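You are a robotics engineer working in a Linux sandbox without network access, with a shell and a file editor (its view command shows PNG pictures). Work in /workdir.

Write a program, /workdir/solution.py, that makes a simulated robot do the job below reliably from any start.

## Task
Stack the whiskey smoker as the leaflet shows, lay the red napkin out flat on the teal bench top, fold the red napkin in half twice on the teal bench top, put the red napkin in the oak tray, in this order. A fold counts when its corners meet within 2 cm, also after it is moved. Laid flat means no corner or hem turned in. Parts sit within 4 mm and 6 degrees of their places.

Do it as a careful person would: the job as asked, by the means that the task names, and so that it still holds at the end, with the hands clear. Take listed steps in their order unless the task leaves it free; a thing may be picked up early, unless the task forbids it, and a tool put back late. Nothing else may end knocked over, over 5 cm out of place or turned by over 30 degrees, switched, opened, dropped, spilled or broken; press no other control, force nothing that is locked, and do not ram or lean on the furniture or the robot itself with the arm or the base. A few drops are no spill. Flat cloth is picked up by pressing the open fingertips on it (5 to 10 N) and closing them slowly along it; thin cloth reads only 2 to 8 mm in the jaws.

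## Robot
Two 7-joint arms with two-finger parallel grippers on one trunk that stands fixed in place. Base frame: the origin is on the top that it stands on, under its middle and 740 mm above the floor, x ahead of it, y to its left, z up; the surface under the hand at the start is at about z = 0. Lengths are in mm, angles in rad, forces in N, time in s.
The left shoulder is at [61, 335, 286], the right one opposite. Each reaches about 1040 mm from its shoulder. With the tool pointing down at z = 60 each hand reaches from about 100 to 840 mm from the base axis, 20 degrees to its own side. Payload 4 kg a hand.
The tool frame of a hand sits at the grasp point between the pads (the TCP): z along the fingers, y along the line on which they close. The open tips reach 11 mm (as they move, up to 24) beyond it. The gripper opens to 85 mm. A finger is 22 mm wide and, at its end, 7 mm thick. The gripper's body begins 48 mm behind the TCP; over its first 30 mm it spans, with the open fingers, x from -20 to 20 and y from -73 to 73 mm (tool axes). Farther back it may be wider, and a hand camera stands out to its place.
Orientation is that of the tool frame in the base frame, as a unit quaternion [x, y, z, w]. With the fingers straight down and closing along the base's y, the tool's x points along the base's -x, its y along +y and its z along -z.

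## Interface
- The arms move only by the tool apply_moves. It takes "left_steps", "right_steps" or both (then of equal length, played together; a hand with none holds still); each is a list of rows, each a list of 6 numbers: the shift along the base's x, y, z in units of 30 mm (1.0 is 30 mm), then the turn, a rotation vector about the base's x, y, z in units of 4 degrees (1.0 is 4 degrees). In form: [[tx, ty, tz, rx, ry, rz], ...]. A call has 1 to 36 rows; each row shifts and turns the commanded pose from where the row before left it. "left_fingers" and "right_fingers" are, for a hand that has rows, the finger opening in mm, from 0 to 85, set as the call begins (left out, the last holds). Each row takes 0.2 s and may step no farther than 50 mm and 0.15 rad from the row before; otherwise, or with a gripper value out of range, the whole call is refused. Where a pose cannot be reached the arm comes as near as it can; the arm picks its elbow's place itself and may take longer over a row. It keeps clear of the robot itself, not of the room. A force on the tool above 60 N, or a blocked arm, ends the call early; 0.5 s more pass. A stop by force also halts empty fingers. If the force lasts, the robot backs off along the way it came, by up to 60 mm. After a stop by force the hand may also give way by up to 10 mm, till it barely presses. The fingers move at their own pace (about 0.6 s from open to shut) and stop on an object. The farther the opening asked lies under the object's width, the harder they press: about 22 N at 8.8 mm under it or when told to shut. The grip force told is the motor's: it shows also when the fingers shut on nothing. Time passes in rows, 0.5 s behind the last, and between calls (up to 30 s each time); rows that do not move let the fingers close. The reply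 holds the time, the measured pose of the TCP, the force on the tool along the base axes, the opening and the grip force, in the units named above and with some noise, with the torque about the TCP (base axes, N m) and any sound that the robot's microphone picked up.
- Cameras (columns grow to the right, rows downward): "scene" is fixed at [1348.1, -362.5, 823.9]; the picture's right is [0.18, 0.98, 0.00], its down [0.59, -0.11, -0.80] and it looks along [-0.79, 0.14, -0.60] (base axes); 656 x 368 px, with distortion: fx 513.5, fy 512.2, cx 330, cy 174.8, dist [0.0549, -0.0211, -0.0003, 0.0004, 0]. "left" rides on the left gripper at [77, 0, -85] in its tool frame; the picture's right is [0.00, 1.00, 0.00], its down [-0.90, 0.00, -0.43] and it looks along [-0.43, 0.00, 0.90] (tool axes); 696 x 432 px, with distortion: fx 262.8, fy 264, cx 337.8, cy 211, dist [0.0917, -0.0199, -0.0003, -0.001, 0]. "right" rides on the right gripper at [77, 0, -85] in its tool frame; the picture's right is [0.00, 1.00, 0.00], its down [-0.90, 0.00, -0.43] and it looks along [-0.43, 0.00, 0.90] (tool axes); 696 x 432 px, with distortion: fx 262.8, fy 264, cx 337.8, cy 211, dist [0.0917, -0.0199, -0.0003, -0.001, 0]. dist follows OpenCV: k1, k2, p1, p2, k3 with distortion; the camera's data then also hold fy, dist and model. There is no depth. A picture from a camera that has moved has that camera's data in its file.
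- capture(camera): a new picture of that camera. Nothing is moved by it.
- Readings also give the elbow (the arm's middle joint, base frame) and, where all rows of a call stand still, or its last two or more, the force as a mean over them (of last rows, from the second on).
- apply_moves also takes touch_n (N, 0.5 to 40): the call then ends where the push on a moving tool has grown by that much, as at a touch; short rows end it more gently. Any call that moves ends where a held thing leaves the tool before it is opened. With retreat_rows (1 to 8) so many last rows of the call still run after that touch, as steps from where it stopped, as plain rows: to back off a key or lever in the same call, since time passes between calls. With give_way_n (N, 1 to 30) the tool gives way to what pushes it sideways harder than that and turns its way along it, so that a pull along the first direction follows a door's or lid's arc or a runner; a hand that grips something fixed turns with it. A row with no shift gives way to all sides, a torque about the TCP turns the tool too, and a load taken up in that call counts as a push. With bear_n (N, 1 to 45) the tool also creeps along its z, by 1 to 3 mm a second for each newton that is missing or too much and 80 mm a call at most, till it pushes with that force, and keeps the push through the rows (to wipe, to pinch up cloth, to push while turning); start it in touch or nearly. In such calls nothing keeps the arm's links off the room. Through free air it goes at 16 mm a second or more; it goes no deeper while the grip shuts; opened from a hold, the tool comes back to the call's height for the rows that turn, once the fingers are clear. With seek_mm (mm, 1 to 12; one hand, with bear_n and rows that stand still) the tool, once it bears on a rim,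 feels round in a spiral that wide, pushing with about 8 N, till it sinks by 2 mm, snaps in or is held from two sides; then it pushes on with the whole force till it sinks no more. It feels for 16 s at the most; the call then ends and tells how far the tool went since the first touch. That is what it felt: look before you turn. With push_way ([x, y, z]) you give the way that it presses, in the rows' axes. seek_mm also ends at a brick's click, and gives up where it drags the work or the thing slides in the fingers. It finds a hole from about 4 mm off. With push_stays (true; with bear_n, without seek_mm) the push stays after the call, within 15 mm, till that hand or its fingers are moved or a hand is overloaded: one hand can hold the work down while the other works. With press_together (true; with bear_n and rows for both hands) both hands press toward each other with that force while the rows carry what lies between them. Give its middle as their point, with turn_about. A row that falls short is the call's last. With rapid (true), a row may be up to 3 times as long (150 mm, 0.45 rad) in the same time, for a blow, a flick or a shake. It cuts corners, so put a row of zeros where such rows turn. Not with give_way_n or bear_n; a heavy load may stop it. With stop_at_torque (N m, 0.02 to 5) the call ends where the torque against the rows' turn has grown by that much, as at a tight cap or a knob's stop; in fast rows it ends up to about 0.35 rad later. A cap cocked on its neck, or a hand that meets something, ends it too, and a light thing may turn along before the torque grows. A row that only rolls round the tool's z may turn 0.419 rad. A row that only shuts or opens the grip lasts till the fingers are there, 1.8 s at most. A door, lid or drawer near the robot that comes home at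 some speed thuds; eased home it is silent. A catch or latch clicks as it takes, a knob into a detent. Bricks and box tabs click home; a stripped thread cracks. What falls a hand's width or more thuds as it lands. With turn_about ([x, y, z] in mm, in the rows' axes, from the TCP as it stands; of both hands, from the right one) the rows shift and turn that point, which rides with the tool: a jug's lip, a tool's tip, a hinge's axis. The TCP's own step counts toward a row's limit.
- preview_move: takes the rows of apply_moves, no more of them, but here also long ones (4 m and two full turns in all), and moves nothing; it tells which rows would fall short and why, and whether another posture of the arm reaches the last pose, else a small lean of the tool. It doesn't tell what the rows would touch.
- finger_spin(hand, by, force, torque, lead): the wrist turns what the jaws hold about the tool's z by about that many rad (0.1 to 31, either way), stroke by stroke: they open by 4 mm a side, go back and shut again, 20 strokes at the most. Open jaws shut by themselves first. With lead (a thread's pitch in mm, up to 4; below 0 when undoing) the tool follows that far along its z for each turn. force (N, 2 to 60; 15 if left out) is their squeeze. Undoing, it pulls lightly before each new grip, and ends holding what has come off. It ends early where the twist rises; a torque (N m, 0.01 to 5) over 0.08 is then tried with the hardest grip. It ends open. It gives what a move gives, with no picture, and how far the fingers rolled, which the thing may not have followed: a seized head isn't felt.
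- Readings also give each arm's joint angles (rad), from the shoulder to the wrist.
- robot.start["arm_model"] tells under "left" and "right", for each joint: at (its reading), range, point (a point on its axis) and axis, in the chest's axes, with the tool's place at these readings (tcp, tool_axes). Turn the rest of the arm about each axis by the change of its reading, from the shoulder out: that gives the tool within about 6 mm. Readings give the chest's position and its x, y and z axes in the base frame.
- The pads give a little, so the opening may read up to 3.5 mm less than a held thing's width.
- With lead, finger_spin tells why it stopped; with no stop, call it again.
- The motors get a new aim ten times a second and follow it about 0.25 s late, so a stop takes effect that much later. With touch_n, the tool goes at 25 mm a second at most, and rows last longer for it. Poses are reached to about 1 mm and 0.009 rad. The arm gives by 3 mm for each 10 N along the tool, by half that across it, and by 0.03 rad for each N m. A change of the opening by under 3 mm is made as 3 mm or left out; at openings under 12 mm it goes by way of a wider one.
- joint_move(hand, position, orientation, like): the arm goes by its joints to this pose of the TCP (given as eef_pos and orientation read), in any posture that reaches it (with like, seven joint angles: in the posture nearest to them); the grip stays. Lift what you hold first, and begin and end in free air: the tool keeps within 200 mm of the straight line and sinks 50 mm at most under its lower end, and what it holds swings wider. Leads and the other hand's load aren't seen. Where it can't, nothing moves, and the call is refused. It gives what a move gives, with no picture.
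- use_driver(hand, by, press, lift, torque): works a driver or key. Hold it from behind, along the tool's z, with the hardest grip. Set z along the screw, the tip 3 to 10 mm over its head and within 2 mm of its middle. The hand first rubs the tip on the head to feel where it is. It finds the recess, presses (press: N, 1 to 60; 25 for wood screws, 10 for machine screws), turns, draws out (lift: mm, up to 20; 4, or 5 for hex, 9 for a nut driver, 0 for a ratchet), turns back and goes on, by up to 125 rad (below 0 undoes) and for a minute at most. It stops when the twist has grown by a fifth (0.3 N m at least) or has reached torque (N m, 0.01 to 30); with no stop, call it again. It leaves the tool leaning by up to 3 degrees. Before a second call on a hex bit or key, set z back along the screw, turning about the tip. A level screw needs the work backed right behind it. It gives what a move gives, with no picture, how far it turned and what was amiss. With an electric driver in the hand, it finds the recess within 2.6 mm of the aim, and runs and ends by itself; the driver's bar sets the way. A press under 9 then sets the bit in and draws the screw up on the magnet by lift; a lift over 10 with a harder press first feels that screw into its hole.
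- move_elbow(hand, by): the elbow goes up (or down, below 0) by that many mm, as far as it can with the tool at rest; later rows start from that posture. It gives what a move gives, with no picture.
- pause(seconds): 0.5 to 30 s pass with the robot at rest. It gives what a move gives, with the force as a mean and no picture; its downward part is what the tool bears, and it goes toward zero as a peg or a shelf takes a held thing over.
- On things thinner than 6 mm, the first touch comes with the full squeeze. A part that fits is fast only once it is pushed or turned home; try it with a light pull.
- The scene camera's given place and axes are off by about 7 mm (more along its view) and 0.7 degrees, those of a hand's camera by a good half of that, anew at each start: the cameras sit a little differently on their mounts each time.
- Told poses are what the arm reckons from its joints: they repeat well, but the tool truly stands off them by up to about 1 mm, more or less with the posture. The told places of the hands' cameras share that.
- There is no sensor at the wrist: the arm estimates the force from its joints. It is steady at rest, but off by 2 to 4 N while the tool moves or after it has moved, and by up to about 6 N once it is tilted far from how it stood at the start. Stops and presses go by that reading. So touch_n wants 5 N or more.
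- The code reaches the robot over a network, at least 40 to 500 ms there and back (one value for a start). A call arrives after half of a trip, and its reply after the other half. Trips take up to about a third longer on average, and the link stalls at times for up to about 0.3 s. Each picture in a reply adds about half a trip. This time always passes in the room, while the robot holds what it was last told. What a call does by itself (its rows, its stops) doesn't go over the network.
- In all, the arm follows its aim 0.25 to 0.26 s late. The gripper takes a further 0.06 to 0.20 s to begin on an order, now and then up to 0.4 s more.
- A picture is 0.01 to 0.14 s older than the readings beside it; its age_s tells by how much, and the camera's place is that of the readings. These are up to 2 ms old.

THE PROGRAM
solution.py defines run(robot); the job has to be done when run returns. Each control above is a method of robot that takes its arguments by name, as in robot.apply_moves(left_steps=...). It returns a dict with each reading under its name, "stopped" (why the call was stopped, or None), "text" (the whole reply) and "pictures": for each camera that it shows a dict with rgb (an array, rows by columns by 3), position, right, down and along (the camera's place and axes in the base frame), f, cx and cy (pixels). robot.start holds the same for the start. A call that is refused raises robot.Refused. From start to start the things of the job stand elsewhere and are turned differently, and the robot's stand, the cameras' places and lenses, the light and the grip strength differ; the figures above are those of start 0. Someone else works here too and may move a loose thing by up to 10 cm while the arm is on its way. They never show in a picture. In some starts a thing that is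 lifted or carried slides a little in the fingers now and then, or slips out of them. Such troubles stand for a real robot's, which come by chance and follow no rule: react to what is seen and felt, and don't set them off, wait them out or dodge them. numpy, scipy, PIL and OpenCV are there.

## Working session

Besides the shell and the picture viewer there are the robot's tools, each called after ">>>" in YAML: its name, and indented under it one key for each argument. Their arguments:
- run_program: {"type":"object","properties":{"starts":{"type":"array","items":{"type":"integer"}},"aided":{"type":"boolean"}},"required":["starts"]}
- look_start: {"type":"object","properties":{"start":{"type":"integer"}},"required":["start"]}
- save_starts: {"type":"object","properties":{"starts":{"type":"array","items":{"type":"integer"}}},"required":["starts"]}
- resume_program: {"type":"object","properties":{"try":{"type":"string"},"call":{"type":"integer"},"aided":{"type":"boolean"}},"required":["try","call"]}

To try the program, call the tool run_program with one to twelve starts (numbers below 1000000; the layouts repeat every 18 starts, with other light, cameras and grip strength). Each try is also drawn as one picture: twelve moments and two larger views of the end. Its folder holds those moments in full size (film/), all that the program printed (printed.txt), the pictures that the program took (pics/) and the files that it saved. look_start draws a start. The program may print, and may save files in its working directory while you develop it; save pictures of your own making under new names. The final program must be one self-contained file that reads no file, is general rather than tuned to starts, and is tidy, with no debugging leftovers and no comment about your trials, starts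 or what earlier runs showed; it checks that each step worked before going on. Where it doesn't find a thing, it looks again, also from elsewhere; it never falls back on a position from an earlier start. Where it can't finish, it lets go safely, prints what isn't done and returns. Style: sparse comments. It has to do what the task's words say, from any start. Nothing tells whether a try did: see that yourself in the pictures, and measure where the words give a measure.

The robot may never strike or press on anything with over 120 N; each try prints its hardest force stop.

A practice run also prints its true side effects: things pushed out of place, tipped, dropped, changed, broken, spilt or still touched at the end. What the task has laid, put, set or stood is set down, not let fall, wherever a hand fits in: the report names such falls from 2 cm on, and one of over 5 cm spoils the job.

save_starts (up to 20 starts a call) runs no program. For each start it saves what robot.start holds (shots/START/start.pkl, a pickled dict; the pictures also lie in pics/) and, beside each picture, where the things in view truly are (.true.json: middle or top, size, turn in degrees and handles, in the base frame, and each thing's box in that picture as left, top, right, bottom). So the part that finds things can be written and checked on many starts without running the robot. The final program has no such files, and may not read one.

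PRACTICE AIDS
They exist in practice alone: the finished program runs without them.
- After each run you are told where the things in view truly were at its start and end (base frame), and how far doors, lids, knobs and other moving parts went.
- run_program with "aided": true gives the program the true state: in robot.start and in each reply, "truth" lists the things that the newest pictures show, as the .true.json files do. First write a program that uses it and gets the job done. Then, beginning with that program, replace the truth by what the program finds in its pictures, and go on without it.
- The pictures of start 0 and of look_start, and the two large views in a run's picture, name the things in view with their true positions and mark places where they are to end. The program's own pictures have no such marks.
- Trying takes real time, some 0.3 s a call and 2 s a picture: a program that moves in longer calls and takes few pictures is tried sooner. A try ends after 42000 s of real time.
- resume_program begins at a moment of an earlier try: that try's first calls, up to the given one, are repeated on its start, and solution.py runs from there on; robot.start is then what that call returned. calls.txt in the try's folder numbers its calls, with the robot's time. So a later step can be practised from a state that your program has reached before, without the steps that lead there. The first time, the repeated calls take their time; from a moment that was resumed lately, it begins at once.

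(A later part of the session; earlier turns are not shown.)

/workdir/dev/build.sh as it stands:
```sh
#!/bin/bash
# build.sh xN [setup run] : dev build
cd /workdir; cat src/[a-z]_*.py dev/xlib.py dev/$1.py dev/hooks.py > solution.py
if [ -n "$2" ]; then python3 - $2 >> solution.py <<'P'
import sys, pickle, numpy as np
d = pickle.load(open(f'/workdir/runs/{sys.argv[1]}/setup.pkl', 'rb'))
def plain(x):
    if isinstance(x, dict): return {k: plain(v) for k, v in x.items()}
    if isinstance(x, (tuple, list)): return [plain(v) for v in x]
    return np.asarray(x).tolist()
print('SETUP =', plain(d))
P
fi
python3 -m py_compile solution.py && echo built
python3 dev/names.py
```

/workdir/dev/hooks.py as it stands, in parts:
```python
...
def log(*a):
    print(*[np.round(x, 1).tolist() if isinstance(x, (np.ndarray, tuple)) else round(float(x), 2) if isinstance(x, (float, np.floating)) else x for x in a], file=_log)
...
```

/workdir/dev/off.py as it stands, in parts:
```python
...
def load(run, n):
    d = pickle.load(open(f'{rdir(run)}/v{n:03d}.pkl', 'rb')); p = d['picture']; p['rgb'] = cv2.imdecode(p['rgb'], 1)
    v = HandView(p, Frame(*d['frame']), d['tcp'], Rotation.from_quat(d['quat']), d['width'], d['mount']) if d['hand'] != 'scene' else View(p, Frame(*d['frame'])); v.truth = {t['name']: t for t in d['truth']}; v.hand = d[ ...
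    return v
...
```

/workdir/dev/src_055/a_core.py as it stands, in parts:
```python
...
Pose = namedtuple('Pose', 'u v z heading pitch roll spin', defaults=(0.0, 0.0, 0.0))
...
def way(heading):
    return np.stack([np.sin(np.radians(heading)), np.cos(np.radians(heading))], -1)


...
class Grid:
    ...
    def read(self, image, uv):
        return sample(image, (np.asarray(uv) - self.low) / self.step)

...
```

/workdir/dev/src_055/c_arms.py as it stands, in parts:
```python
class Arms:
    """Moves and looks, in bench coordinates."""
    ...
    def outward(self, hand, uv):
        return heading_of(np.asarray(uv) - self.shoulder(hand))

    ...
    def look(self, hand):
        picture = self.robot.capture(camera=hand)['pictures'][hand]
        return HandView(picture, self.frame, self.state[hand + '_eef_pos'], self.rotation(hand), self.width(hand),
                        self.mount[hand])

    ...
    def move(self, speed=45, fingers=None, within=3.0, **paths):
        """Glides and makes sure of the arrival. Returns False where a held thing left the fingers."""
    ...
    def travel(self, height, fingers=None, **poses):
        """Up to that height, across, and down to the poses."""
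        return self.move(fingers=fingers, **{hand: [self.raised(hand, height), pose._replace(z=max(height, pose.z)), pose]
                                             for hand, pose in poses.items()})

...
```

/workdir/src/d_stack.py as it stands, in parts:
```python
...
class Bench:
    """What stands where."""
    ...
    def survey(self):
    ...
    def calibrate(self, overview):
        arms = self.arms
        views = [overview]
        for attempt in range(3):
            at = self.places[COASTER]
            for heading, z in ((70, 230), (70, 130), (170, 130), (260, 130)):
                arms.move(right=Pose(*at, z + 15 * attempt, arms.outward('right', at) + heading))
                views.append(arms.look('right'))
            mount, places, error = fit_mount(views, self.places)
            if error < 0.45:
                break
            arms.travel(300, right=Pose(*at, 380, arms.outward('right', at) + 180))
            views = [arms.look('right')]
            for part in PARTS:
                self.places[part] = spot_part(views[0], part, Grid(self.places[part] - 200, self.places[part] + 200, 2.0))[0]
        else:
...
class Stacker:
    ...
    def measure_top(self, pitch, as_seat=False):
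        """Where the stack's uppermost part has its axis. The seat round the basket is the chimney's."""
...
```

```bash
cd /workdir/dev; sed -i "s/v.hand = d\['hand'\]/v.hand = d['hand']; v.mount = d['mount']/" off.py
(python3 t37.py '055_*' > /tmp/a.txt &  python3 t37.py '052_*' > /tmp/b.txt; wait); cat /tmp/a.txt /tmp/b.txt
```

```text
055_start130 [-1.6 -2.2  0.  -0.1 -0.1  0. ] [-6.2 -1.6  9.5  0.1 -0.1  0. ] 0.17 | n7 rms 0.86 max 1.2 spread 0.63 sc 1.030 | n6 rms 0.86 max 1.2 spread 0.78 sc 0.986
055_start131 [ 1.   3.5 -2.5 -0.6  0.2 -0.1] [ 2.3  3.8 -4.4 -0.5  0.1 -0.2] 0.2 | n18 rms 1.25 max 2.3 spread 1.19 sc 0.999 | n18 rms 1.03 max 2.0 spread 0.92 sc 1.005
055_start132 [ 1.5  2.3  4.6 -0.3 -0.3 -0. ] [ 1.6  2.4  5.4 -0.3 -0.4 -0. ] 0.14 | n16 rms 1.22 max 2.3 spread 0.93 sc 1.005 | n16 rms 1.15 max 1.9 spread 0.88 sc 1.001
055_start133 [ 0.2 -3.1 -7.7 -0.2  0.4 -0.2] [-1.  -3.3 -3.6 -0.1  0.3 -0.5] 0.29 | n10 rms 2.26 max 5.0 spread 1.52 sc 1.015 | n11 rms 1.94 max 3.1 spread 1.43 sc 0.998
055_start134 [-2.8 -1.9  1.  -0.5 -0.1 -0.2] [-2.9 -1.3  0.1 -0.3 -0.  -0.2] 0.06 | n11 rms 0.97 max 1.8 spread 0.90 sc 0.997 | n12 rms 1.15 max 2.5 spread 1.01 sc 1.002
055_start135 [-1.7  0.5 -5.   0.   0.4 -0.5] [-1.4  0.6 -5.5  0.1  0.4 -0.5] 0.16 | n14 rms 1.76 max 2.6 spread 1.11 sc 0.995 | n14 rms 1.52 max 2.3 spread 0.90 sc 0.998
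055_start136 [  1.9   0.5 -10.1   0.1   0.3   0.2] [-1.6 -2.1 -4.9 -0.5  0.3 -0.1] 0.2 | n9 rms 1.17 max 1.7 spread 1.09 sc 1.020 | n9 rms 2.54 max 5.9 spread 2.07 sc 0.995
055_start137 [-3.9 -1.7  3.   0.2  0.1  0.1] [-3.8 -1.6  2.5  0.2  0.1  0.1] 0.06 | n16 rms 0.71 max 1.1 spread 0.60 sc 1.000 | n16 rms 0.71 max 1.2 spread 0.66 sc 1.002
055_start138 [-2.7  7.2  1.8  0.3 -0.1  0.4] [-2.6  7.2  1.6  0.3 -0.1  0.4] 0.13 | n17 rms 1.29 max 1.8 spread 0.81 sc 1.000 | n17 rms 1.14 max 1.7 spread 0.76 sc 1.001
055_start139 [  1.6   1.1 -10.4   0.3   0.1  -0.1] [  1.8   0.6 -10.9   0.1   0.1  -0.1] 0.15 | n15 rms 1.75 max 2.8 spread 1.01 sc 0.999 | n15 rms 1.84 max 2.9 spread 0.98 sc 1.001
055_start140 [-1.5 -1.7 -0.7 -0.7  0.1 -0.5] [-2.4 -2.2  1.7 -0.9  0.  -0.5] 0.15 | n11 rms 1.61 max 2.6 spread 1.59 sc 1.000 | n12 rms 2.35 max 4.6 spread 2.29 sc 0.997
055_start141 [ 3.3  1.  -7.   0.1 -0.5 -0.1] [ 1.2 -0.4 -4.2 -0.4 -0.5  0.1] 0.22 | n15 rms 1.29 max 2.1 spread 1.05 sc 1.018 | n14 rms 1.27 max 2.3 spread 1.20 sc 1.013
052_start87 [ 7.6  0.4 -7.7 -0.7 -0.1  0. ] [ 7.8  0.6 -8.1 -0.6 -0.1 -0. ] 0.17 | n15 rms 1.57 max 2.4 spread 1.12 sc 0.998 | n16 rms 1.67 max 2.5 spread 1.21 sc 1.000
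052_start88 [ 7.5 -0.9 -8.5  0.3  0.2  0.1] [ 5.8 -1.6 -5.2  0.1  0.   0.1] 0.29 | n8 rms 1.24 max 2.0 spread 1.04 sc 1.016 | n8 rms 2.02 max 3.8 spread 1.43 sc 1.002
052_start89 [-2.4 -1.7  0.9 -0.4  0.1 -0.2] [-3.3 -2.   2.3 -0.3  0.1 -0.5] 0.24 | n12 rms 1.34 max 2.0 spread 0.89 sc 1.009 | n12 rms 1.21 max 1.7 spread 0.97 sc 0.999
052_start90 [-3.1  1.1 -1.2  0.1 -0.  -0. ] [-4.5  0.7  0.7 -0.   0.1 -0. ] 0.04 | n8 rms 2.36 max 3.5 spread 1.23 sc 1.012 | n8 rms 2.86 max 5.5 spread 1.65 sc 1.000
052_start91 [ 0.3  4.9 -2.4 -0.1 -0.1  0.1] [ 0.5  4.9 -2.9 -0.1 -0.2  0.1] 0.15 | n18 rms 1.06 max 1.9 spread 0.80 sc 0.997 | n20 rms 0.97 max 1.7 spread 0.89 sc 1.003
052_start92 [ 4.9  2.2 -2.5  0.1  0.2 -0.3] [ 4.8  1.9 -2.5  0.   0.2 -0.3] 0.14 | n24 rms 1.09 max 2.8 spread 0.76 sc 1.003 | n22 rms 0.95 max 1.3 spread 0.60 sc 1.000
052_start93 [-0.6 -1.2 -2.1 -0.7 -0.4  0.1] [-0.8 -1.2 -2.  -0.7 -0.4  0.1] 0.19 | n17 rms 1.46 max 2.4 spread 0.87 sc 1.002 | n16 rms 1.55 max 2.3 spread 0.91 sc 1.007
052_start94 [ 1.4  1.4 -1.8  0.2  0.3  0. ] [-0.2  1.3  0.6  0.2  0.5  0. ] 0.1 | n9 rms 1.33 max 2.5 spread 0.80 sc 1.015 | n10 rms 1.15 max 1.9 spread 0.57 sc 1.002
052_start95 [-1.7 -0.  -3.3 -0.4  0.2 -0.1] [-0.7  0.  -4.9 -0.4  0.1 -0.1] 0.21 | n20 rms 1.64 max 2.8 spread 1.39 sc 0.994 | n20 rms 1.04 max 2.0 spread 0.68 sc 1.000
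052_start96 [ 0.1  1.7  0.5 -0.7 -0.3  0.2] [-0.8  1.2  1.7 -0.7 -0.3 -0.1] 0.25 | n12 rms 1.07 max 2.2 spread 0.89 sc 1.019 | n13 rms 0.97 max 1.8 spread 0.87 sc 1.005
052_start97 [-3.4  1.9  6.2 -0.2 -0.1 -0.1] [-3.9  1.5  7.1 -0.3 -0.1 -0.1] 0.12 | n15 rms 0.99 max 2.1 spread 0.68 sc 1.006 | n15 rms 0.82 max 1.8 spread 0.58 sc 1.000
052_start98 [-6.9 -1.   0.7 -0.   0.3  0.1] [-5.8 -0.5  0.1  0.1  0.1  0.1] 0.16 | n10 rms 0.99 max 1.9 spread 0.80 sc 0.997 | n10 rms 0.99 max 1.8 spread 0.86 sc 1.000
```

```bash
cd /workdir/runs; for d in 052_* 054_* 055_*; do echo -n "$d "; grep -B1 "look right v004" $d/log.txt | head -1 | cut -c1-50 | tr '\n' ' '; grep -m1 -A1 "> measure_top" $d/log.txt | tail -1 | cut -c1-50; done; grep -E "POSE smoker lid" 053_*/log.txt 054_*/log.txt | cut -c1-150
```

```text
052_start87  #11 t26 r(-201.9 672.2 130.5 h82 p-0 r-0 s0) w85.  #28 t60 r(-277.3 72.9 92.8 h147 p17 r0 s0) w85.2 
052_start88  #10 t16 r(-177.7 659.8 129.8 h85 p0 r-0 s0) w85.2  #27 t48 r(-264.0 75.8 93.1 h149 p13 r0 s0) w85.2 
052_start89  #10 t29 r(-130.5 620.5 130.0 h90 p-0 r0 s0) w85.3  #27 t64 r(-196.6 90.8 91.8 h155 p9 r-0 s0) w85.3 
052_start90  #10 t14 r(-154.2 650.1 129.8 h87 p0 r0 s0) w85.3   #27 t49 r(-233.8 97.6 93.9 h152 p0 r-0 s0) w85.3 
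052_start91  #11 t25 r(-233.5 656.3 129.8 h80 p-0 r-0 s0) w85.  #28 t57 r(-290.5 42.9 92.9 h145 p9 r0 s0) w85.2 g
052_start92  #10 t16 r(-248.4 588.4 130.8 h79 p0 r0 s0) w85.1   #27 t54 r(-253.9 -21.9 93.4 h144 p10 r0 s0) w85.1
052_start93  #10 t15 r(-223.5 590.0 130.8 h82 p-0 r0 s0) w85.1  #27 t48 r(-235.9 9.5 92.7 h148 p6 r-0 s0) w85.1 g
052_start94  #10 t15 r(-99.3 609.3 130.0 h93 p0 r0 s0) w85.1 g  #27 t46 r(-168.4 96.5 93.1 h157 p-0 r1 s0) w85.1 
052_start95  #10 t18 r(-290.4 601.9 129.6 h75 p0 r0 s0) w85.3   #27 t56 r(-295.3 -32.7 93.1 h140 p7 r-0 s0) w85.3
052_start96  #10 t15 r(-175.9 628.2 129.9 h85 p0 r0 s0) w85.3   #27 t48 r(-224.5 67.3 92.2 h151 p-0 r0 s0) w85.3 
052_start97  #10 t17 r(-248.4 638.3 129.3 h78 p0 r-0 s0) w85.1  #27 t48 r(-290.2 22.1 93.0 h143 p9 r-0 s0) w85.1 
052_start98  #10 t16 r(-174.1 605.1 130.1 h86 p0 r0 s0) w85.1   #27 t49 r(-219.3 55.5 92.0 h152 p0 r0 s0) w85.1 g
054_start118  #10 t16 r(-180.7 606.1 130.7 h85 p-0 r0 s0) w85.1  #27 t50 r(-222.8 50.1 93.1 h152 p18 r0 s0) w85.1 
054_start119  #10 t17 r(-219.3 625.4 129.0 h81 p-0 r-0 s0) w85.  #27 t53 r(-268.9 27.5 92.3 h146 p10 r-0 s0) w85.1
054_start120  #11 t23 r(-238.5 608.6 130.0 h79 p0 r0 s0) w85.2   #28 t54 r(-258.4 0.2 92.6 h145 p13 r0 s0) w85.2 g
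054_start121  #10 t15 r(-213.3 647.8 131.3 h81 p0 r0 s0) w85.3   #27 t50 r(-278.2 54.3 93.3 h147 p8 r-0 s0) w85.3 
054_start122  #10 t13 r(-202.6 569.1 130.3 h85 p-0 r-0 s0) w85.  #27 t45 r(-216.1 1.6 92.0 h150 p-0 r0 s0) w85.2 g
054_start123  #10 t16 r(-197.6 665.5 130.1 h83 p0 r-0 s0) w85.3  #27 t50 r(-276.8 74.9 92.7 h148 p16 r0 s0) w85.3 
054_start124  #10 t13 r(-184.5 660.1 130.8 h84 p0 r-0 s0) w85.2  #27 t42 r(-264.5 76.0 92.4 h149 p13 r0 s0) w85.2 
054_start125  #10 t13 r(-130.7 623.7 129.5 h90 p-0 r-0 s0) w85.  #27 t42 r(-197.8 86.2 92.7 h155 p9 r0 s0) w85.3 g
054_start126  #10 t15 r(-148.5 647.3 129.1 h88 p0 r0 s0) w85.1   #27 t50 r(-236.2 99.4 92.5 h152 p-0 r0 s0) w85.1 
054_start127  #10 t14 r(-230.2 648.4 129.3 h80 p-0 r0 s0) w85.2  #27 t46 r(-290.6 44.6 92.7 h145 p8 r0 s0) w85.2 g
054_start128  #11 t25 r(-251.3 581.8 130.0 h79 p-0 r-0 s0) w85.  #28 t58 r(-255.1 -21.6 93.1 h144 p12 r0 s0) w85.3
054_start129  #10 t16 r(-215.3 589.8 129.8 h82 p-0 r0 s0) w85.2  #27 t51 r(-238.4 8.6 92.7 h147 p7 r0 s0) w85.2 g0
055_start130  #10 t14 r(-102.2 603.9 130.7 h93 p-0 r0 s0) w85.2  #27 t44 r(-169.3 93.0 92.3 h157 p-0 r-0 s0) w85.2
055_start131  #10 t15 r(-292.3 608.4 130.1 h74 p-0 r0 s0) w85.2  #27 t50 r(-299.5 -34.7 93.2 h140 p7 r0 s0) w85.2 
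055_start132  #10 t14 r(-172.8 630.8 130.9 h86 p0 r-0 s0) w85.1  #27 t44 r(-228.4 65.9 92.8 h151 p-0 r0 s0) w85.1 
055_start133  #10 t12 r(-239.3 634.3 130.1 h79 p-0 r0 s0) w85.3  #27 t45 r(-285.8 19.9 92.7 h144 p7 r0 s0) w85.3 g
055_start134  #10 t14 r(-176.6 611.7 129.9 h86 p-0 r-0 s0) w85.  #27 t46 r(-221.0 54.2 92.8 h151 p-0 r0 s0) w85.2 
055_start135  #11 t24 r(-183.6 605.9 130.1 h85 p0 r-0 s0) w85.2  #28 t53 r(-222.4 39.7 92.9 h150 p5 r0 s0) w85.2 g
055_start136  #10 t24 r(-180.8 610.1 130.5 h85 p-0 r-0 s0) w85.  #27 t54 r(-225.1 49.9 93.5 h150 p18 r0 s0) w85.3 
055_start137  #10 t15 r(-222.3 621.5 131.2 h81 p-0 r-0 s0) w85.  #27 t50 r(-267.1 26.9 92.8 h146 p10 r-0 s0) w85.1
055_start138  #10 t17 r(-242.3 602.6 130.0 h80 p0 r0 s0) w85.3   #27 t53 r(-258.7 1.6 92.9 h146 p11 r0 s0) w85.3 g
055_start139  #10 t17 r(-215.7 646.7 130.7 h81 p-0 r-0 s0) w85.  #27 t55 r(-275.6 55.5 93.2 h147 p8 r0 s0) w85.1 g
055_start140  #10 t15 r(-212.1 576.0 129.6 h84 p0 r-0 s0) w85.3  #27 t48 r(-218.5 -0.3 93.4 h149 p-0 r0 s0) w85.3 
055_start141  #10 t16 r(-201.5 662.9 130.8 h83 p0 r-0 s0) w85.1  #27 t49 r(-276.6 71.4 92.5 h148 p16 r-0 s0) w85.1
053_start120/log.txt:POSE smoker lid v22 [-212.1, -146.3, 17.4] tilt 6 az 22 share 0.93 true [-212.4, -147.2, 16.0] 0
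053_start122/log.txt:POSE smoker lid v22 [-168.9, -121.3, 1.5] tilt 177 az -12 share 0.92 true [-169.1, -121.7, 16.0] 0
053_start122/log.txt:POSE smoker lid v28 [-310.9, -119.4, 1.8] tilt 175 az 158 share 0.94 true [-311.9, -118.3, 16.0] 0
053_start129/log.txt:POSE smoker lid v22 [-207.8, -137.1, 18.5] tilt 3 az 12 share 0.97 true [-207.4, -137.6, 16.0] 0
054_start120/log.txt:POSE smoker lid v25 [-185.2, 37.6, 18.1] tilt 3 az 74 share 0.97 true [-185.1, 38.1, 16.0] 0
054_start120/log.txt:POSE smoker lid v30 [-218.7, -71.5, 17.6] tilt 6 az 86 share 0.96 true [-219.1, -70.8, 16.0] 0
054_start122/log.txt:POSE smoker lid v27 [-188.6, 38.3, 17.7] tilt 5 az 29 share 0.97 true [-189.9, 37.9, 16.0] 0
054_start122/log.txt:POSE smoker lid v32 [-218.3, -79.5, 17.5] tilt 3 az -141 share 0.96 true [-218.7, -79.3, 16.0] 0
054_start129/log.txt:POSE smoker lid v25 [-457.2, -109.2, 18.9] tilt 1 az -26 share 0.99 true [-456.5, -109.5, 16.0] 0
054_start129/log.txt:POSE smoker lid v30 [-255.8, -89.6, 18.2] tilt 4 az 51 share 0.99 true [-255.8, -90.2, 16.0] 0
```

```bash
cd /workdir; cat src/e_cloth.py src/f_napkin.py
```

```text
# inward halves the corner; flaw is about 1 for a square, sharp corner between straight hems.
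Corner = namedtuple('Corner', 'index place inward flaw')


class Cloth:
    """The napkin's outline as one picture shows it."""

    def __init__(self, view, centre=(0, 0), span=300, z=1.0):
        self.view, self.grid = view, Grid(np.subtract(centre, span), np.add(centre, span), span / 300)
        grid = self.grid
        self.rgb, seen = view.colours(grid.uv, z)
        green, yellow = tints(self.rgb, seen)
        seen[[0, -1]] = seen[:, [0, -1]] = False
        red = redness(green, yellow) * seen
        core = largest(grid.grow(grid.grow(red > 0.3, 3), -5))
        self.mask = ndimage.binary_fill_holes(largest((red > 0.2) & grid.grow(core, 14)))
        self.area = self.mask.sum() * grid.step ** 2
        self.corners, self.whole = [], False
        if self.area < 600:
            return
        self.middle = grid.uv[self.mask].mean(0)
        points = ndimage.gaussian_filter1d(grid.place(outline(self.mask)[::-1]), 1.5, axis=0, mode='wrap')
        run = np.r_[0, np.cumsum(norm(np.diff(points, axis=0)))]
        self.points = np.stack([np.interp(np.arange(0, run[-1]), run, c) for c in points.T], -1)
        self.hidden = grid.read(grid.grow(~seen, 4), self.points) > 0
        self.whole = not self.hidden.any()
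        self.hemmed = self.find_hems(green)
        before, after = self.points - np.roll(self.points, 16, 0), np.roll(self.points, -16, 0) - self.points
        turn = np.degrees(np.arctan2(cross(before, after), (before * after).sum(1)))
        peaks = (turn > 30) & (turn == ndimage.maximum_filter1d(turn, 31, mode='wrap'))
        self.corners = [self.corner(i) for i in np.nonzero(peaks)[0] if not self.part(self.hidden, i - 15, i + 15).any()]

    @staticmethod
    def part(values, first, last):
        return np.take(values, np.arange(first, last), 0, mode='wrap')

    def find_hems(self, green):
        """Which points of the outline lie on a hem, not on a fold: the first stripe runs one check inside a hem."""
        along = unit(np.roll(self.points, -8, 0) - np.roll(self.points, 8, 0))
        depths = np.arange(14, 49)
        across = self.grid.read(green, self.points[:, None] + depths[:, None] * (along @ [[0, 1], [-1, 0]])[:, None])
        across = ndimage.uniform_filter1d(across, 15, axis=0, mode='wrap')
        return (np.abs(depths[across.argmax(1)] - CHECK) < 4.5) & (across.max(1) > np.median(across, 1) + 0.04)

    def hems(self, index, near, far):
        """Fits a line to the outline on either side: where they meet, their directions, and how rough they are."""
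        tip, lines, rough = self.points[index], [], 0
        for first, last in ((-far, -near), (near, far)):
            points = self.part(self.points, index + first, index + last)
            middle = points.mean(0)
            along = np.linalg.svd(points - middle)[2][0]
            lines.append((middle, along * np.sign(along @ (middle - tip))))
            rough += np.std(cross(points - middle, along))
        (a, p), (b, q) = lines
        return (a + p * cross(b - a, q) / cross(p, q) if abs(p @ q) < 0.94 else tip), p, q, rough

    def corner(self, index):
        tip = self.points[index]
        meet, p, q, rough = self.hems(index, 8, 55)
        angle = np.degrees(np.arccos(np.clip(p @ q, -1, 1)))
        flaw = rough / 1.5 + abs(angle - 90) / 10 + max(norm(meet - tip) - 2, 0) / 3
        if flaw < 2.5:
            return Corner(index, meet + unit(p + q) * max(norm(meet - tip) - 2, 0), unit(p + q), flaw)
        return Corner(index, tip, unit(self.part(self.points, index - 30, index + 31).mean(0) - tip), flaw)

    def bow(self, a, b):
        """How far the outline from corner a to corner b strays from a straight line."""
        points = self.part(self.points, a.index, a.index + (b.index - a.index) % len(self.points))
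        trim = min(20, len(points) // 3)
        return np.abs(cross(points[trim:len(points) - trim] - a.place, unit(b.place - a.place))).max()

    def rectangle(self, long, short, slack):
        """If the outline is a rectangle of that size, its corners, each with the mm that its tip lacks as flaw."""
        if not self.whole:
            return None
        corners = []
        for index in np.sort(cdist(cv2.boxPoints(cv2.minAreaRect(np.float32(self.points))), self.points).argmin(1)):
            meet, p, q, _ = self.hems(index, 22, 85)
            corners.append(Corner(index, meet, unit(p + q), norm(self.points - meet).min()))
        sides = list(zip(corners, corners[1:] + corners[:1]))
        lengths = np.sort([norm(a.place - b.place) for a, b in sides])
        if np.abs(lengths - [short, short, long, long]).max() < slack and max(self.bow(a, b) for a, b in sides) < slack:
            return corners
        return None

    def doubt(self, corner):
        """From 0 for what is surely one of the napkin's own corners to 8."""
        sides = [self.part(self.hemmed, corner.index + first, corner.index + first + 60) for first in (-72, 12)]
        return 0.6 * min(corner.flaw, 5) + 5 * (1 - np.mean(sides))

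    def pair_doubt(self, a, b):
        """Low where the outline from corner a to corner b is one whole hem."""
        length, run = norm(a.place - b.place), (b.index - a.index) % len(self.points)
        whole = self.part(self.hemmed, a.index, a.index + run).mean() * (run < 1.15 * SIDE) * (length > SIDE - 35)
        return self.doubt(a) + self.doubt(b) - 4 * whole + max(SIDE - 15 - length, 0) / 50


TIPS = tip_reach(0)
BITE, BITE_DEPTH = 45, 30


class Napkin:
    """Finding, pinching and letting go of the napkin."""
    PARKED = {'left': Pose(265, 70, 300, 90), 'right': Pose(-230, -60, 330, 135)}

    def __init__(self, arms, bench):
        self.arms, self.bench = arms, bench

    def holds(self, hand):
        return 0.6 < self.arms.width(hand) < 14

    def overview(self):
        """Looks at the whole napkin from above, with both hands empty."""
        arms, centre = self.arms, np.zeros(2)
        for attempt in range(5):
            pose = Pose(np.clip(centre[0], -250, 90), np.clip(centre[1], -150, 130) - 60, 430 + 15 * attempt, 180, 10)
            arms.travel(200, dict(left=85, right=85), left=self.PARKED['left'], right=pose)
            for hand in HANDS if attempt == 0 else ():
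                arms.straighten(hand)
            cloth = Cloth(arms.look('right'), centre)
            if cloth.whole:
                break
            centre = cloth.middle if cloth.area > 600 else 200 * way(90 + 120 * attempt)
        if cloth.area < 5000:
            raise Failed('the napkin was not found')
        return cloth

    def usable(self, corner):
        """Whether both fingers find the bench top, or both the tray's floor, at a corner."""
        bench, fingers = self.bench, corner.place + np.outer((-16, 8, 34), corner.inward)
        return bench.is_tray(fingers, -34).all() or (not bench.is_tray(fingers, 20).any() and fingers[:, 1].max() < bench.front)

    def grip_at(self, corner, heading):
        place = corner.place + corner.inward * (BITE_DEPTH - BITE / 2)
        return Pose(*place, (TRAY_FLOOR + 3) * self.bench.is_tray(place) + tip_reach(BITE) + 4, heading)

    def headings(self, corners, line):
        """For each hand the heading that shuts along its corner's diagonal and leaves room for both, and its cost."""
        arms, options = self.arms, []
        for hand, corner in corners.items():
            options.append([])
            for i, heading in enumerate(heading_of(corner.inward) + np.array([90, 270, 65, 115, 245, 295])):
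                if arms.can_head(hand, corner.place, heading, 20):
                    pose = arms.unwound(hand, self.grip_at(corner, heading))
                    twist = abs(pose.heading - line)
                    options[-1].append((pose, 1.5 * (i > 1) + max(twist - 70, 0) / 8 + twist / 500
                                        + max(6 - self.bench.room(pose, BITE), 0)))

        def cost(choice):
            poses = dict(zip(corners, (pose for pose, _ in choice)))
            apart = cdist(*(self.bench.hand_points(poses.get(hand, self.PARKED[hand]), BITE) for hand in HANDS)).min()
            return sum(own for _, own in choice) + 0.5 * max(45 - apart, 0)

        best = min(product(*options), key=cost)
        return {hand: pose.heading for hand, (pose, _) in zip(corners, best)}, cost(best)

    def press(self, hand, pose):
        self.arms.move(**{hand: [pose._replace(z=pose.z + 25), pose]}, speed=30)
        self.arms.rest([hand], 2, bear_n=8)

    def shut(self, follows):
        """Shuts pressed fingers along the cloth, while each hand shifts as given and rises as its tips come forward."""
        arms, rise = self.arms, TIPS - tip_reach(BITE)
        arms.play({hand: [arms.row(*follow / 2, rise / 2)] * 2 + [arms.row(0, 0, 1)] for hand, follow in follows.items()},
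                  {hand: 4 for hand in follows})
        arms.play({hand: [arms.row(0, 0, 1), arms.row(0, 0, 0)] for hand in follows}, {hand: 0 for hand in follows})
        return all(map(self.holds, follows))

    def pinch(self, hand, corner, heading):
        """From just above a corner, looks at it once more and pinches it."""
        arms = self.arms
        for attempt in range(3):
            cloth = Cloth(arms.look(hand), corner.place, 120)
            near = [c for c in cloth.corners if norm(c.place - corner.place) < 35 and c.inward @ corner.inward > 0.5]
            if near:
                found = min(near, key=lambda c: norm(c.place - corner.place) + 3 * min(c.flaw, 5))
                if found.flaw > 2.5 > corner.flaw:
                    found = found._replace(inward=corner.inward)
                heading -= np.clip(np.degrees(np.arcsin(cross(corner.inward, found.inward))), -15, 15)
                corner = found
            elif cloth.grid.read(cloth.mask, corner.place + 18 * corner.inward) < 0.5:
                return False
            if not self.usable(corner._replace(place=corner.place + 4 * corner.inward)):
                return False
            pose = self.grip_at(corner._replace(place=corner.place + 2 * attempt ** 2 * corner.inward), heading)
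            self.press(hand, pose)
            # The hand follows the outer finger, so that the inner one stays put and the napkin does not slide.
            across = way(heading + 90)
            if self.shut({hand: across * np.sign(across @ corner.inward) * BITE / 2}):
                return True
            arms.move(**{hand: [arms.raised(hand, 50), pose._replace(z=95)]})
            arms.rest([hand], 1, BITE)
        return False

    def take(self, corners, headings):
        """Pinches these corners, one hand after the other."""
        self.arms.travel(190, {hand: BITE for hand in corners},
                         **{hand: self.grip_at(c, headings[hand])._replace(z=95) for hand, c in corners.items()})
        return all(self.pinch(hand, corner, headings[hand]) for hand, corner in corners.items())

    def release(self, hands):
        arms = self.arms
        arms.rest(hands, 1, 32)
        arms.move(**{hand: arms.raised(hand, 110) for hand in hands}, speed=30)

    def iron(self, strokes, stations, floor):
        """Shut fingers pass through stations of (distance along the stroke, height of their tips over the floor)."""
        arms = self.arms
        arms.glide({hand: [Pose(*(start[:2] + outward * along), floor + height + TIPS, *start[3:]) for along, height in stations]
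                    for hand, (start, outward) in strokes.items()}, 14, {hand: 0 for hand in strokes})
        arms.move(**{hand: arms.raised(hand, 110) for hand in strokes})

    def release_tips(self, outwards, floor=0):
        """Lets go of pinched tips with the inner finger pinning the cloth, and presses out their humps."""
        arms = self.arms
        starts = {hand: arms.pose(hand) for hand in outwards}
        arms.glide({hand: [start._replace(z=floor + TIPS + z) for z in (2, -1.5)] for hand, start in starts.items()}, 14)
        arms.play({hand: [arms.row(*outward * 8, -0.2)] * 2 for hand, outward in outwards.items()}, {hand: 32 for hand in outwards})
        arms.glide({hand: [arms.raised(hand, floor + 62)] for hand in outwards})
        self.iron({hand: (starts[hand], outwards[hand]) for hand in outwards},
                  [(-12, 37), (-12, 36), (-12, 15), (9, 15), (9, -2), (9, -2.5), (9, 9)], floor)

    def lay_down(self):
        """Lowers whatever the hands still hold onto the bench."""
        arms = self.arms
        held = [hand for hand in HANDS if self.holds(hand)]
        if len(held) == 2 and norm(np.subtract(*(arms.pose(hand)[:2] for hand in held))) < 240:
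            self.release([held.pop(0)])
        if held:
            paths = {}
            for hand in held:
                pose = arms.pose(hand)
                u = -MIRROR[hand] * (120 if len(held) == 2 else 60)
                if pose.z > 60:
                    paths[hand] = [pose._replace(z=max(pose.z, 150)), Pose(u, 20, max(pose.z, 150), 90), Pose(u, -100, 45, 90)]
            if paths:
                arms.move(**{hand: paths.get(hand, arms.pose(hand) if hand in held else self.PARKED[hand]) for hand in HANDS})
            self.release(held)

    def recover(self):
        for hand in HANDS:
            self.arms.glide({hand: [self.arms.raised(hand, 120)]}, 20)
            self.arms.raise_elbow(hand)
        try:
            self.lay_down()
        except Blocked:
            self.arms.let_go()


class Spreader(Napkin):
    def best_pair(self, cloth, idle):
        """The two corners most likely to be neighbours, with their headings. After passes in vain, others get a turn."""
        corners = [c for c in cloth.corners if self.usable(c)]
        pairs = [(cloth.pair_doubt(a, b) + 0.8 * max(idle - 1, 0) * np.random.normal(), a, b)
                 for a, b in permutations(corners, 2) if 195 < norm(a.place - b.place) < SIDE + 30]
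        best, best_cost = None, 26
        for doubt, a, b in sorted(pairs, key=lambda pair: pair[0])[:16]:
            right, left = sorted((a, b), key=lambda c: c.place @ (1, 0.6))
            pair, line = {'left': left, 'right': right}, heading_of(left.place - right.place)
            if all(230 < norm(c.place - self.arms.shoulder(hand)) < 760 for hand, c in pair.items()):
                headings, cost = self.headings(pair, line)
                cost += doubt + abs(line - 90) / 60 - (a.place + b.place)[1] / 600
                # A side hem that is turned in falls open only once the napkin hangs from another side.
                cost += 10 * (idle % 2 == 1 and cloth.area > 0.75 * SIDE ** 2 and abs(line - 90) < 35)
                if cost < best_cost:
                    best, best_cost = (pair, headings), cost
        return best

    def trail(self, cloth, folded):
        """Picks the napkin up at one place and draws it out across the bench. Of a folded one it takes the top layer."""
        arms, bench, grid = self.arms, self.bench, cloth.grid
        hand = 'left' if cloth.middle[0] > -60 else 'right'
        reach = norm(grid.uv - arms.shoulder(hand))
        free = (bench.is_top(grid.uv, 20) | bench.is_tray(grid.uv, -60)) & ~(bench.is_tray(grid.uv, 45) & bench.is_top(grid.uv))
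        depth = ndimage.distance_transform_edt(cloth.mask) * grid.step * (free & (reach > 240) & (reach < 740))
        if depth.max() < 10:
            raise Failed('no part of the napkin is within reach')
        inside = grid.uv[depth > min(30, 0.8 * depth.max())]
        if folded:
            holds = [c._replace(place=inside[norm(inside - c.place).argmin()], flaw=6 - c.place @ (0.02, 0.03))
                     for c in cloth.corners]
        else:
            holds = [c._replace(flaw=min(c.flaw, 6)) for c in cloth.corners if 240 < norm(c.place - arms.shoulder(hand)) < 740]
        holds = [c for c in holds if self.usable(c)]
        holds += [Corner(0, inside[np.random.randint(len(inside))], way(180), 6 + 4 * folded) for _ in range(3)]
        hold = min(holds, key=lambda c: self.headings({hand: c}, 135)[1] + c.flaw + 4 * np.random.random())
        other = HANDS[hand == 'left']
        arms.travel(200, **{other: self.PARKED[other]})
        if self.take({hand: hold}, self.headings({hand: hold}, 135)[0]):
            up = arms.pose(hand)._replace(u=cloth.middle[0], v=cloth.middle[1], z=330)
            arms.move(**{hand: [up, Pose(-80, 90, 430, 135), Pose(-80, 90, 340, 135), Pose(100, -110, 45, 135)]}, speed=30)

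    def hang(self):
        """Lifts the held corners and swings them abreast, keeping their distance."""
        arms = self.arms
        starts = {hand: arms.pose(hand) for hand in HANDS}
        left, right = (np.array(starts[hand][:2]) for hand in HANDS)
        half, paths = norm(left - right) / 2, {hand: [] for hand in HANDS}
        if half < 71:
            return False
        for hand, k in product(HANDS, np.linspace(0, 1, 5)):
            end = arms.unwound(hand, Pose(-MIRROR[hand] * half, 60, 390, 90))
            middle = (1 - k) * (left + right) / 2 + k * np.array([0, 60])
            place = middle - MIRROR[hand] * half * way((1 - k) * heading_of(left - right) + k * 90)
            paths[hand].append(Pose(*place, 100 + 290 * k, (1 - k) * starts[hand].heading + k * end.heading))
        return arms.move(**paths)

    def spread(self, full_span):
        """Pulls the held napkin taut and draws it up over the bench's front edge."""
        arms, bench = self.arms, self.bench
        if not self.hang():
            return
        if not full_span:
            arms.glide({hand: [Pose(-MIRROR[hand] * (HALF + 8), 60, 390, 90)] for hand in HANDS}, 5, touch_n=6)
        half = (arms.pose('left').u - arms.pose('right').u) / 2 + (2 if full_span else -4)
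        end = max(-158, np.interp(-half + np.arange(-55, 16, 10), *bench.back).max() + 30)
        paths = {}
        for hand in HANDS:
            u, sign = -MIRROR[hand] * half - 15, MIRROR[hand]
            turn = next((t for t in (45, 60, 75) if bench.room(Pose(u - 13 * sign, end - 13, TIPS, 90 + sign * t), 0) > 3), 90)
            paths[hand] = [Pose(u, bench.front + 50, 390, 90), Pose(u, bench.front + 50, 150, 90), Pose(u, bench.front - 20, 70, 90),
                           Pose(u, end + 20, 55, 90 + sign * turn), Pose(u, end, 34, 90 + sign * turn)]
        if all(map(self.holds, HANDS)) and arms.move(speed=40, **paths) and abs(half - 146) < 12:
            self.release_tips({hand: unit(np.array([-MIRROR[hand], -1.0])) for hand in HANDS})

    def smooth(self, corner):
        """Strokes a tip that stands up outward and presses it down."""
        arms, hand = self.arms, 'left' if corner.place[0] > 0 else 'right'
        other = HANDS[hand == 'left']
        starts = [Pose(*corner.place, TIPS, heading_of(corner.inward) + turn) for turn in (90, 270, 135, 225, 45, 315, 180)]
        start = max((pose for pose in starts if arms.can_head(hand, corner.place, pose.heading)),
                    key=lambda pose: min(self.bench.room(pose._replace(v=pose.v + 5), 0), 6))
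        if self.bench.room(start._replace(v=start.v + 5), 0) > 2:
            arms.travel(190, {hand: 0}, **{hand: start._replace(z=95), other: self.PARKED[other]})
            self.iron({hand: (start, -corner.inward)}, [(-corner.flaw - 24, 30), (-corner.flaw - 24, 5), (-7, 5), (-7, -2),
                                                        (-7, -2.5), (-7, 9)], 0)

    def well_placed(self, corners):
        """Whether the flat napkin lies squarely enough on the bench top, with room for the hands at its sides."""
        places = np.array([c.place for c in corners])
        skew = (heading_of(places[1] - places[0]) + 45) % 90 - 45
        side = places[np.argsort(places[:, 0])[:2]].mean(0)
        return abs(skew) < 25 and self.bench.is_top(places, 2).all() and self.bench.room(Pose(*side + (13, 0), TIPS, 90), BITE) > 3

    def lay_flat(self, folded=False):
        """Returns the corners of the flat napkin."""
        best, idle, smoothed, taken = 0, 0, False, True
        for _ in range(24):
            cloth = self.overview()
            corners = cloth.rectangle(SIDE, SIDE, 13)
            if corners and self.well_placed(corners):
                blunt = [c for c in corners if c.flaw > 10.5]
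                if not blunt:
                    return corners
                if not smoothed and max(c.flaw for c in blunt) < 19:
                    for corner in blunt:
                        self.smooth(corner)
                    smoothed = True
                    continue
            idle = 0 if taken and cloth.area > min(1.05 * best, 0.95 * SIDE ** 2) else idle + 1
            best, smoothed = max(best, cloth.area), False
            folded = folded and cloth.area < 0.62 * SIDE ** 2 or any(cloth.rectangle(n, HALF, 20) for n in (SIDE, HALF))
            choice = self.best_pair(cloth, idle) if idle < 5 and not folded else None
            if choice is None:
                self.trail(cloth, folded)
                best, taken, folded = 0, True, False
            elif taken := self.take(*choice):
                self.spread(abs(norm(choice[0]['left'].place - choice[0]['right'].place) - SIDE) < 10)
            self.lay_down()
        raise Failed('the napkin could not be laid flat')
```

```bash
cd /workdir; cat src/g_fold.py; sed -n 55,90p runs/055_start141/log.txt | cut -c1-170 | tail -5; tail -22 runs/055_start141/log.txt | cut -c1-190
```

```text
class Folder(Napkin):
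    """The first fold leaves the hems just over the front edge, where all layers can be taken by their faces."""
    RIDGE, INSET, OVERHANG, CENTRE, ARCH, FLIP = 17, 13, 10.5, 12, 108, 175

    def tipped(self, uv, z, heading, roll=0, spin=0, opening=0, pitch=0):
        """The pose that has the tip of the lower finger at this place."""
        frame, attitude = self.arms.frame, (heading, pitch, roll, spin)
        _, across, along = frame.rotation(Pose(0, 0, 0, *attitude)).as_matrix().T @ frame.axes.T
        return Pose(*np.r_[uv, z] - along * tip_reach(opening) + across * np.sign(across[2]) * opening / 2, *attitude)

    def leaning(self, uv, z, heading, slant):
        """Shut fingertips at this place, with the fingers pointing toward the front edge by that many degrees."""
        (across, along), slant = way(heading), np.radians(slant)
        return self.tipped(uv, z, heading, np.degrees(-np.arcsin(across * np.sin(slant))),
                           pitch=np.degrees(-np.arctan(along * np.tan(slant))))

    def pinch_sides(self, corners):
        """Each hand pinches the middle of its side hem."""
        arms, poses, empty = self.arms, {}, HANDS
        for hand in HANDS:
            side = sorted((c.place for c in corners), key=lambda p: MIRROR[hand] * p[0])[:2]
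            back, fore = sorted(side, key=lambda p: p[1])
            along = heading_of(fore - back)
            place = (back + fore) / 2 + self.INSET * way(along + 90 * MIRROR[hand])
            poses[hand] = Pose(*place, tip_reach(BITE) + 4, along + 90)
        arms.travel(150, {hand: BITE for hand in HANDS}, **{hand: pose._replace(z=60) for hand, pose in poses.items()})
        for _ in range(3):
            for hand in empty:
                self.press(hand, poses[hand])
            if self.shut({hand: np.zeros(2) for hand in empty}):
                return True
            empty = [hand for hand in empty if not self.holds(hand)]
            arms.move(**{hand: arms.raised(hand, 50) for hand in empty})
            arms.rest(empty, 1, BITE)
        return False

    def first_fold(self):
        """Lifts the crease and draws the hanging halves up over the front edge. Returns where the right hand holds it."""
        arms, front = self.arms, self.bench.front
        left, right = (np.array(arms.pose(hand)[:2]) for hand in HANDS)
        half, middle, flap = norm(left - right) / 2 + 1, (left + right) / 2, SIDE / 2 - self.RIDGE
        end = front + self.OVERHANG - flap
        stations = [(*middle, flap + 30, 0)] + [(self.CENTRE, *station) for station in (
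            (front + 40, flap + 30, 0), (front + 40, flap - 60, 0), (front - 20, 45, 15), (end + 25, 25, 30), (end, 8, 30))]
        paths = {hand: [self.leaning((u - MIRROR[hand] * half, v), z, 90, slant) for u, v, z, slant in stations]
                 for hand in HANDS}
        if not arms.move(speed=30, **paths) or not all(map(self.holds, HANDS)):
            return None
        self.slip_off('left', (self.CENTRE + half, end), 1)
        return np.array([self.CENTRE - half, end])

    def slip_off(self, hand, tips, floor):
        """Opens a hand that holds the crease, draws it off backward and presses the crease down."""
        arms, end = self.arms, self.arms.pose(hand)
        arms.rest([hand], 2, 18)
        path = [end._replace(v=end.v - run, z=end.z + rise) for run, rise in ((14, 3), (30, 30))]
        arms.move(speed=10, within=8, **{hand: path})
        start = Pose(*tips, 80, end.heading)
        arms.move(**{hand: start._replace(v=start.v - 15)})
        self.iron({hand: (start, way(180))}, [(-12, 37), (-12, 15), (9, 15), (9, -1), (9, -1.5), (9, 9)], floor)

    def inspect(self, length):
        """If the napkin lies neatly folded at the front, the ends of its back side and of its front side, right to left."""
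        arms, front = self.arms, self.bench.front
        centre = self.CENTRE + (SIDE - length) / 2
        arms.travel(150, {'left': 85}, left=Pose(centre, front - 85, 240, 180))
        corners = Cloth(arms.look('left'), (centre, front - 110), 270, 3).rectangle(length, HALF, 20)
        if corners is None or max(c.flaw for c in corners) > 22:
            return None
        places = sorted((c.place for c in corners), key=lambda p: p[1])
        back, fore = (np.array(sorted(side, key=lambda p: p[0])) for side in (places[:2], places[2:]))
        # A pleat shows as a front side that is too short.
        return (back, fore) if norm(fore[1] - fore[0]) > length - 8 and np.abs(fore[:, 1] - front - 18).max() < 14 else None

    def grip_hems(self, u, heading, roll, spin=0):
        """The slanted left hand shuts on the hems where they stand out over the edge. Returns the place of its tips."""
        arms, opening = self.arms, 44
        tips = np.array([u, self.bench.front + 2.5 + 11 * abs(way(heading)[1])])

        def at(gap, z, width=opening):
            return self.tipped(tips + (0, gap), z, heading, roll, spin, width)

        arms.travel(150, {'left': opening}, left=at(40, -25))
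        arms.move(left=[at(1, -25), at(1, 2)], speed=10, within=1.5)
        arms.glide({'left': [at(0, 3, 0)]}, opening / 4 + 1, {'left': 0})
        arms.rest(['left'], 2)
        return tips

    def drop_hems(self):
        """Opens the slanted left hand a little and draws it off the hems."""
        arms = self.arms
        pose = arms.pose('left')._replace(z=arms.pose('left').z + 4)
        arms.glide({'left': [pose]}, 3, {'left': 14}, settle=1)
        u, v = way(pose.heading - 90)
        arms.move(left=[pose._replace(u=pose.u + u * run, v=pose.v + v * run, z=pose.z + rise)
                        for run, rise in ((25, 5), (40, 25))], speed=12, within=8)
        arms.move(left=[arms.raised('left', 110), Pose(pose.u + 40 * u, pose.v + 40 * v, 160, 110)], within=8)

    def take_hems(self, layers, inset, *attitude):
        """Checks the fold and takes all layers: two at the right end, four at the left. Returns the grip and the sides."""
        for attempt in range(3):
            sides = self.inspect(SIDE if layers == 2 else HALF)
            if sides is None:
                break
            (right, _), (left, _) = sides[1]
            tips = self.grip_hems(right + inset if layers == 2 else left - inset - 10 * attempt, *attitude)
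            if self.holds('left') and self.arms.width('left') > 0.3 + LAYER * layers:
                return tips, *sides
            self.drop_hems()
        return None

    def second_fold(self, crease):
        """Turns the right half over like a page: the left hand takes its hems, the right one still has its crease."""
        taken = self.take_hems(2, 20, 116, 62, -self.FLIP)
        if taken is None or not self.holds('right'):
            return False
        hems, back, fore = taken
        along = unit(fore[1] - fore[0])
        hems_run = along * ((fore[0] + fore[1] - 2 * hems) @ along + 3)
        crease_run = back[1] + (-self.INSET - 3, self.RIDGE - 4) - crease
        left, right = [], []
        for angle in np.linspace(0, np.pi, 13)[1:]:
            share, rise, turned = (1 - np.cos(angle)) / 2, np.sin(angle), np.sin(angle / 2)
            # A higher arch would roll the fold past the middle and leave a pleat.
            arch = self.ARCH * rise ** 2
            left.append(self.tipped(hems + share * hems_run - (0, 6 * rise), 3 + 9 * share + arch,
                                    116 - 40 * share ** 2, 62 + 30 * rise * (1 - 0.6 * share), -self.FLIP * (1 - turned)))
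            right.append(self.leaning(crease + share * crease_run + (0, 8 * rise), 8 + 4 * share + arch,
                                      90 + 180 * turned, 30 + 15 * rise))
        if not self.arms.move(left=left, right=right, speed=25):
            return False
        self.slip_off('right', crease + crease_run, 4)
        self.drop_hems()
        return True

    def stow(self):
        """Takes the four tips, trails the napkin into the tray along a diagonal and presses the tips down."""
        arms, centre = self.arms, self.bench.tray.mean(0)
        taken = self.take_hems(4, 28, 97, 70)
        if taken is None:
            return False
        path = [self.tipped(taken[0] + (5, -15), 60, 104, 50), self.tipped(taken[0] + (20, -45), 100, 150, 15)]
        path += [self.tipped(centre + (-10, -5) + along * way(137), z, 180)
                 for along, z in ((-100, 100), (0, 90), (64, 45), (90, 18))]
        if not arms.move(left=path, speed=25, within=8):
            return False
        arms.rest(['left'], 2, 16)
        pose = arms.pose('left')
        arms.move(left=[pose._replace(u=pose.u + 10, z=pose.z + 8), pose._replace(u=pose.u + 12, z=120)], speed=15, within=8)
        self.iron({'left': (pose._replace(v=pose.v - 12, pitch=0, roll=0), way(90))},
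                  [(-25, 60), (-25, 9), (10, 9), (10, 3), (10, 2.5), (10, 14)], TRAY_FLOOR)
        return True

    def look_at_tray(self):
        arms, bench = self.arms, self.bench
        centre = bench.tray.mean(0)
        for shift, z in ((0, 330), (50, 400), (-30, 440)):
            arms.travel(200, {'left': 85}, left=Pose(centre[0] - 70, centre[1] + shift, z, 90, -5), right=self.PARKED['right'])
            view = arms.look('left')
            tray = find_tray(view, Grid(centre - 280, (centre[0] + 280, bench.front - 6), 2.0))
            if tray is not None:
                bench.tray = tray
                break
        return view

    def in_tray(self):
        """Whether the napkin lies wholly in the tray, square and with its layers on each other."""
        cloth = Cloth(self.look_at_tray(), self.bench.tray.mean(0), 200, TRAY_FLOOR + 4)
        corners = cloth.rectangle(HALF - 3, HALF - 3, 15)
        return bool(corners) and max(c.flaw for c in corners) < 11.5 and all(
            cv2.pointPolygonTest(np.float32(self.bench.tray), p.tolist(), False) > 0 for p in cloth.points[::10])

    def run(self, corners):
        crease = self.first_fold() if self.pinch_sides(corners) else None
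        if crease is None or not self.second_fold(crease):
            return False
        self.look_at_tray()
        return self.stow() and self.in_tray()


def run(robot):
    np.random.seed(0)
    arms = Arms(robot)
    bench = Bench(arms)
    undone = ['stacking the smoker', 'laying out, folding and stowing the napkin']
    try:
        bench.survey()
        Stacker(arms, bench).run()
        undone.pop(0)
        spreader, folder = Spreader(arms, bench), Folder(arms, bench)
        for attempt in range(8):
            try:
                if folder.run(spreader.lay_flat(attempt > 0)):
                    print('done')
                    return
                folder.lay_down()
            except Blocked:
                spreader.recover()
        raise Failed('the folds did not come out right')
    except (Failed, robot.Refused) as error:
        arms.let_go()
        print(f"not done: {'; '.join(undone)} ({error})")
 #63 t113 r(-413.8 -109.3 38.2 h91 p-30 r-0 s0) w64.1 g0 Fz-0 e370 {'touch_n': 9} 
 #64 t114 r(-413.7 -108.6 39.7 h91 p-30 r-0 s0) w41.7 g23 Fz2 e371  
 #65 t120 r(-219.9 19.9 74.2 h79 p72 r-0 s0) w41.7 g23 Fz-2 e430  
 #66 t124 r(-219.3 20.1 32.6 h79 p72 r-1 s0) w41.7 g22 Fz1 e373 {'touch_n': 7} in row 11 (right hand): the force on the tool changed by as mu
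 #67 t125 r(-219.2 20.2 32.6 h80 p72 r0 s0) w64.7 g0 Fz1 e376  
 #53 t90 r(-200.3 71.6 26.9 h270 p-0 r0 s0) w50.1 g0 Fz0 e481 {'touch_n': 8} 
 #54 t92 r(-253.9 72.1 27.5 h270 p0 r-0 s0) w50.1 g0 Fz-2 e462  
 #55 t94 r(-254.4 71.9 148.1 h270 p0 r-0 s0) w50.1 g0 Fz-2 e517  
> measure_top 0
 #56 t100 r(-332.9 72.3 152.6 h144 p0 r-0 s0) w50.1 g0 Fz-2 e512  
  look right v018 measure_top
< measure_top [-325.9, 72.8]
 #58 t102 r(-279.9 -40.2 379.4 h140 p8 r0 s0) w84.8 g0 Fz-1 e660  
  look right v019 topple
> find
 #60 t105 r(-395.5 -119.2 300.3 h127 p8 r-0 s0) w85.1 g0 Fz-2 e643  
  look right v020 look_for
> turn_up [-406.3, -109.2, 36.0] [0.0, 0.0, -1.0]
 #62 t109 r(-448.6 -108.1 101.9 h91 p-24 r-3 s0) w64.1 g0 Fz-1 e398  
 #63 t113 r(-413.8 -109.3 38.2 h91 p-30 r-0 s0) w64.1 g0 Fz-0 e370 {'touch_n': 9} 
 #64 t114 r(-413.7 -108.6 39.7 h91 p-30 r-0 s0) w41.7 g23 Fz2 e371  
 #65 t120 r(-219.9 19.9 74.2 h79 p72 r-0 s0) w41.7 g23 Fz-2 e430  
 #66 t124 r(-219.3 20.1 32.6 h79 p72 r-1 s0) w41.7 g22 Fz1 e373 {'touch_n': 7} in row 11 (right hand): the force on the tool changed by as mu
 #67 t125 r(-219.2 20.2 32.6 h80 p72 r0 s0) w64.7 g0 Fz1 e376  
 #68 t131 r(-214.9 25.8 39.2 h76 p70 r-4 s0) w64.7 g0 Fz-1 e106  in row 1 (right hand): the arm was blocked (forearm on somethi
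   J [[0.6, -0.0, -0.1, 1.6, -0.1, 1.6, 1.6], [1.5, 2.0, 1.7, 1.5, -0.9, 1.1, -1.2]] was [1.2, 1.3, 0.6, 1.5, 0.7, 0.9, -2.4]
FAILED an arm was stopped on its way: stopped in row 1 (right hand): the arm was blocked (forearm on something outside); the commanded pose is now the measured one
```

```bash
cd /workdir; python3 - <<'E'
p='/workdir/src/d_stack.py'; s=open(p).read()
s=s.replace('''            for heading, z in ((70, 230), (70, 130), (170, 130), (260, 130)):
                arms.move(right=Pose(*at, z + 15 * attempt, arms.outward('right', at) + heading))
''','''            for turn, z, aside in ((70, 230, 0), (70, 140, -90), (70, 140, 90), (170, 130, 0), (260, 130, 0)):
                heading = arms.outward('right', at) + turn
                arms.move(right=Pose(*at + aside * way(heading + 90), z + 15 * attempt, heading))
''')
open(p,'w').write(s)
E
cat > dev/x23.py <<'E'
def run(robot):
    np.random.seed(0)
    arms = Arms(robot); bench = Bench(arms); bench.survey()
    st = Stacker(arms, bench)
    log('TOP', st.measure_top(0))
    for pose in (Pose(-330, -60, 200, 120), Pose(-300, -40, 330, 200, 8), Pose(-150, -60, 430, 180, 10)):
        arms.travel(200, right=pose); arms.look('right')
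    arms.travel(200, right=Pose(-400, -80, 330, 135))
    for pose in (Pose(-130, 60, 240, 180), Pose(-110, 40, 200, 200)):
        arms.travel(200, left=pose); arms.look('left')
    print('ok')
E
dev/build.sh x23
```

```text
built
undefined: ['SETUP'] unused: ['VARIANT', 'os', 'restore', 'time', 'tips', 'truth_corners']
unknown attrs: [] unused defs: ['VARIANT', 'make', 'misses', 'pusher', 'restore', 'tips', 'truth_corners', 'view']
```

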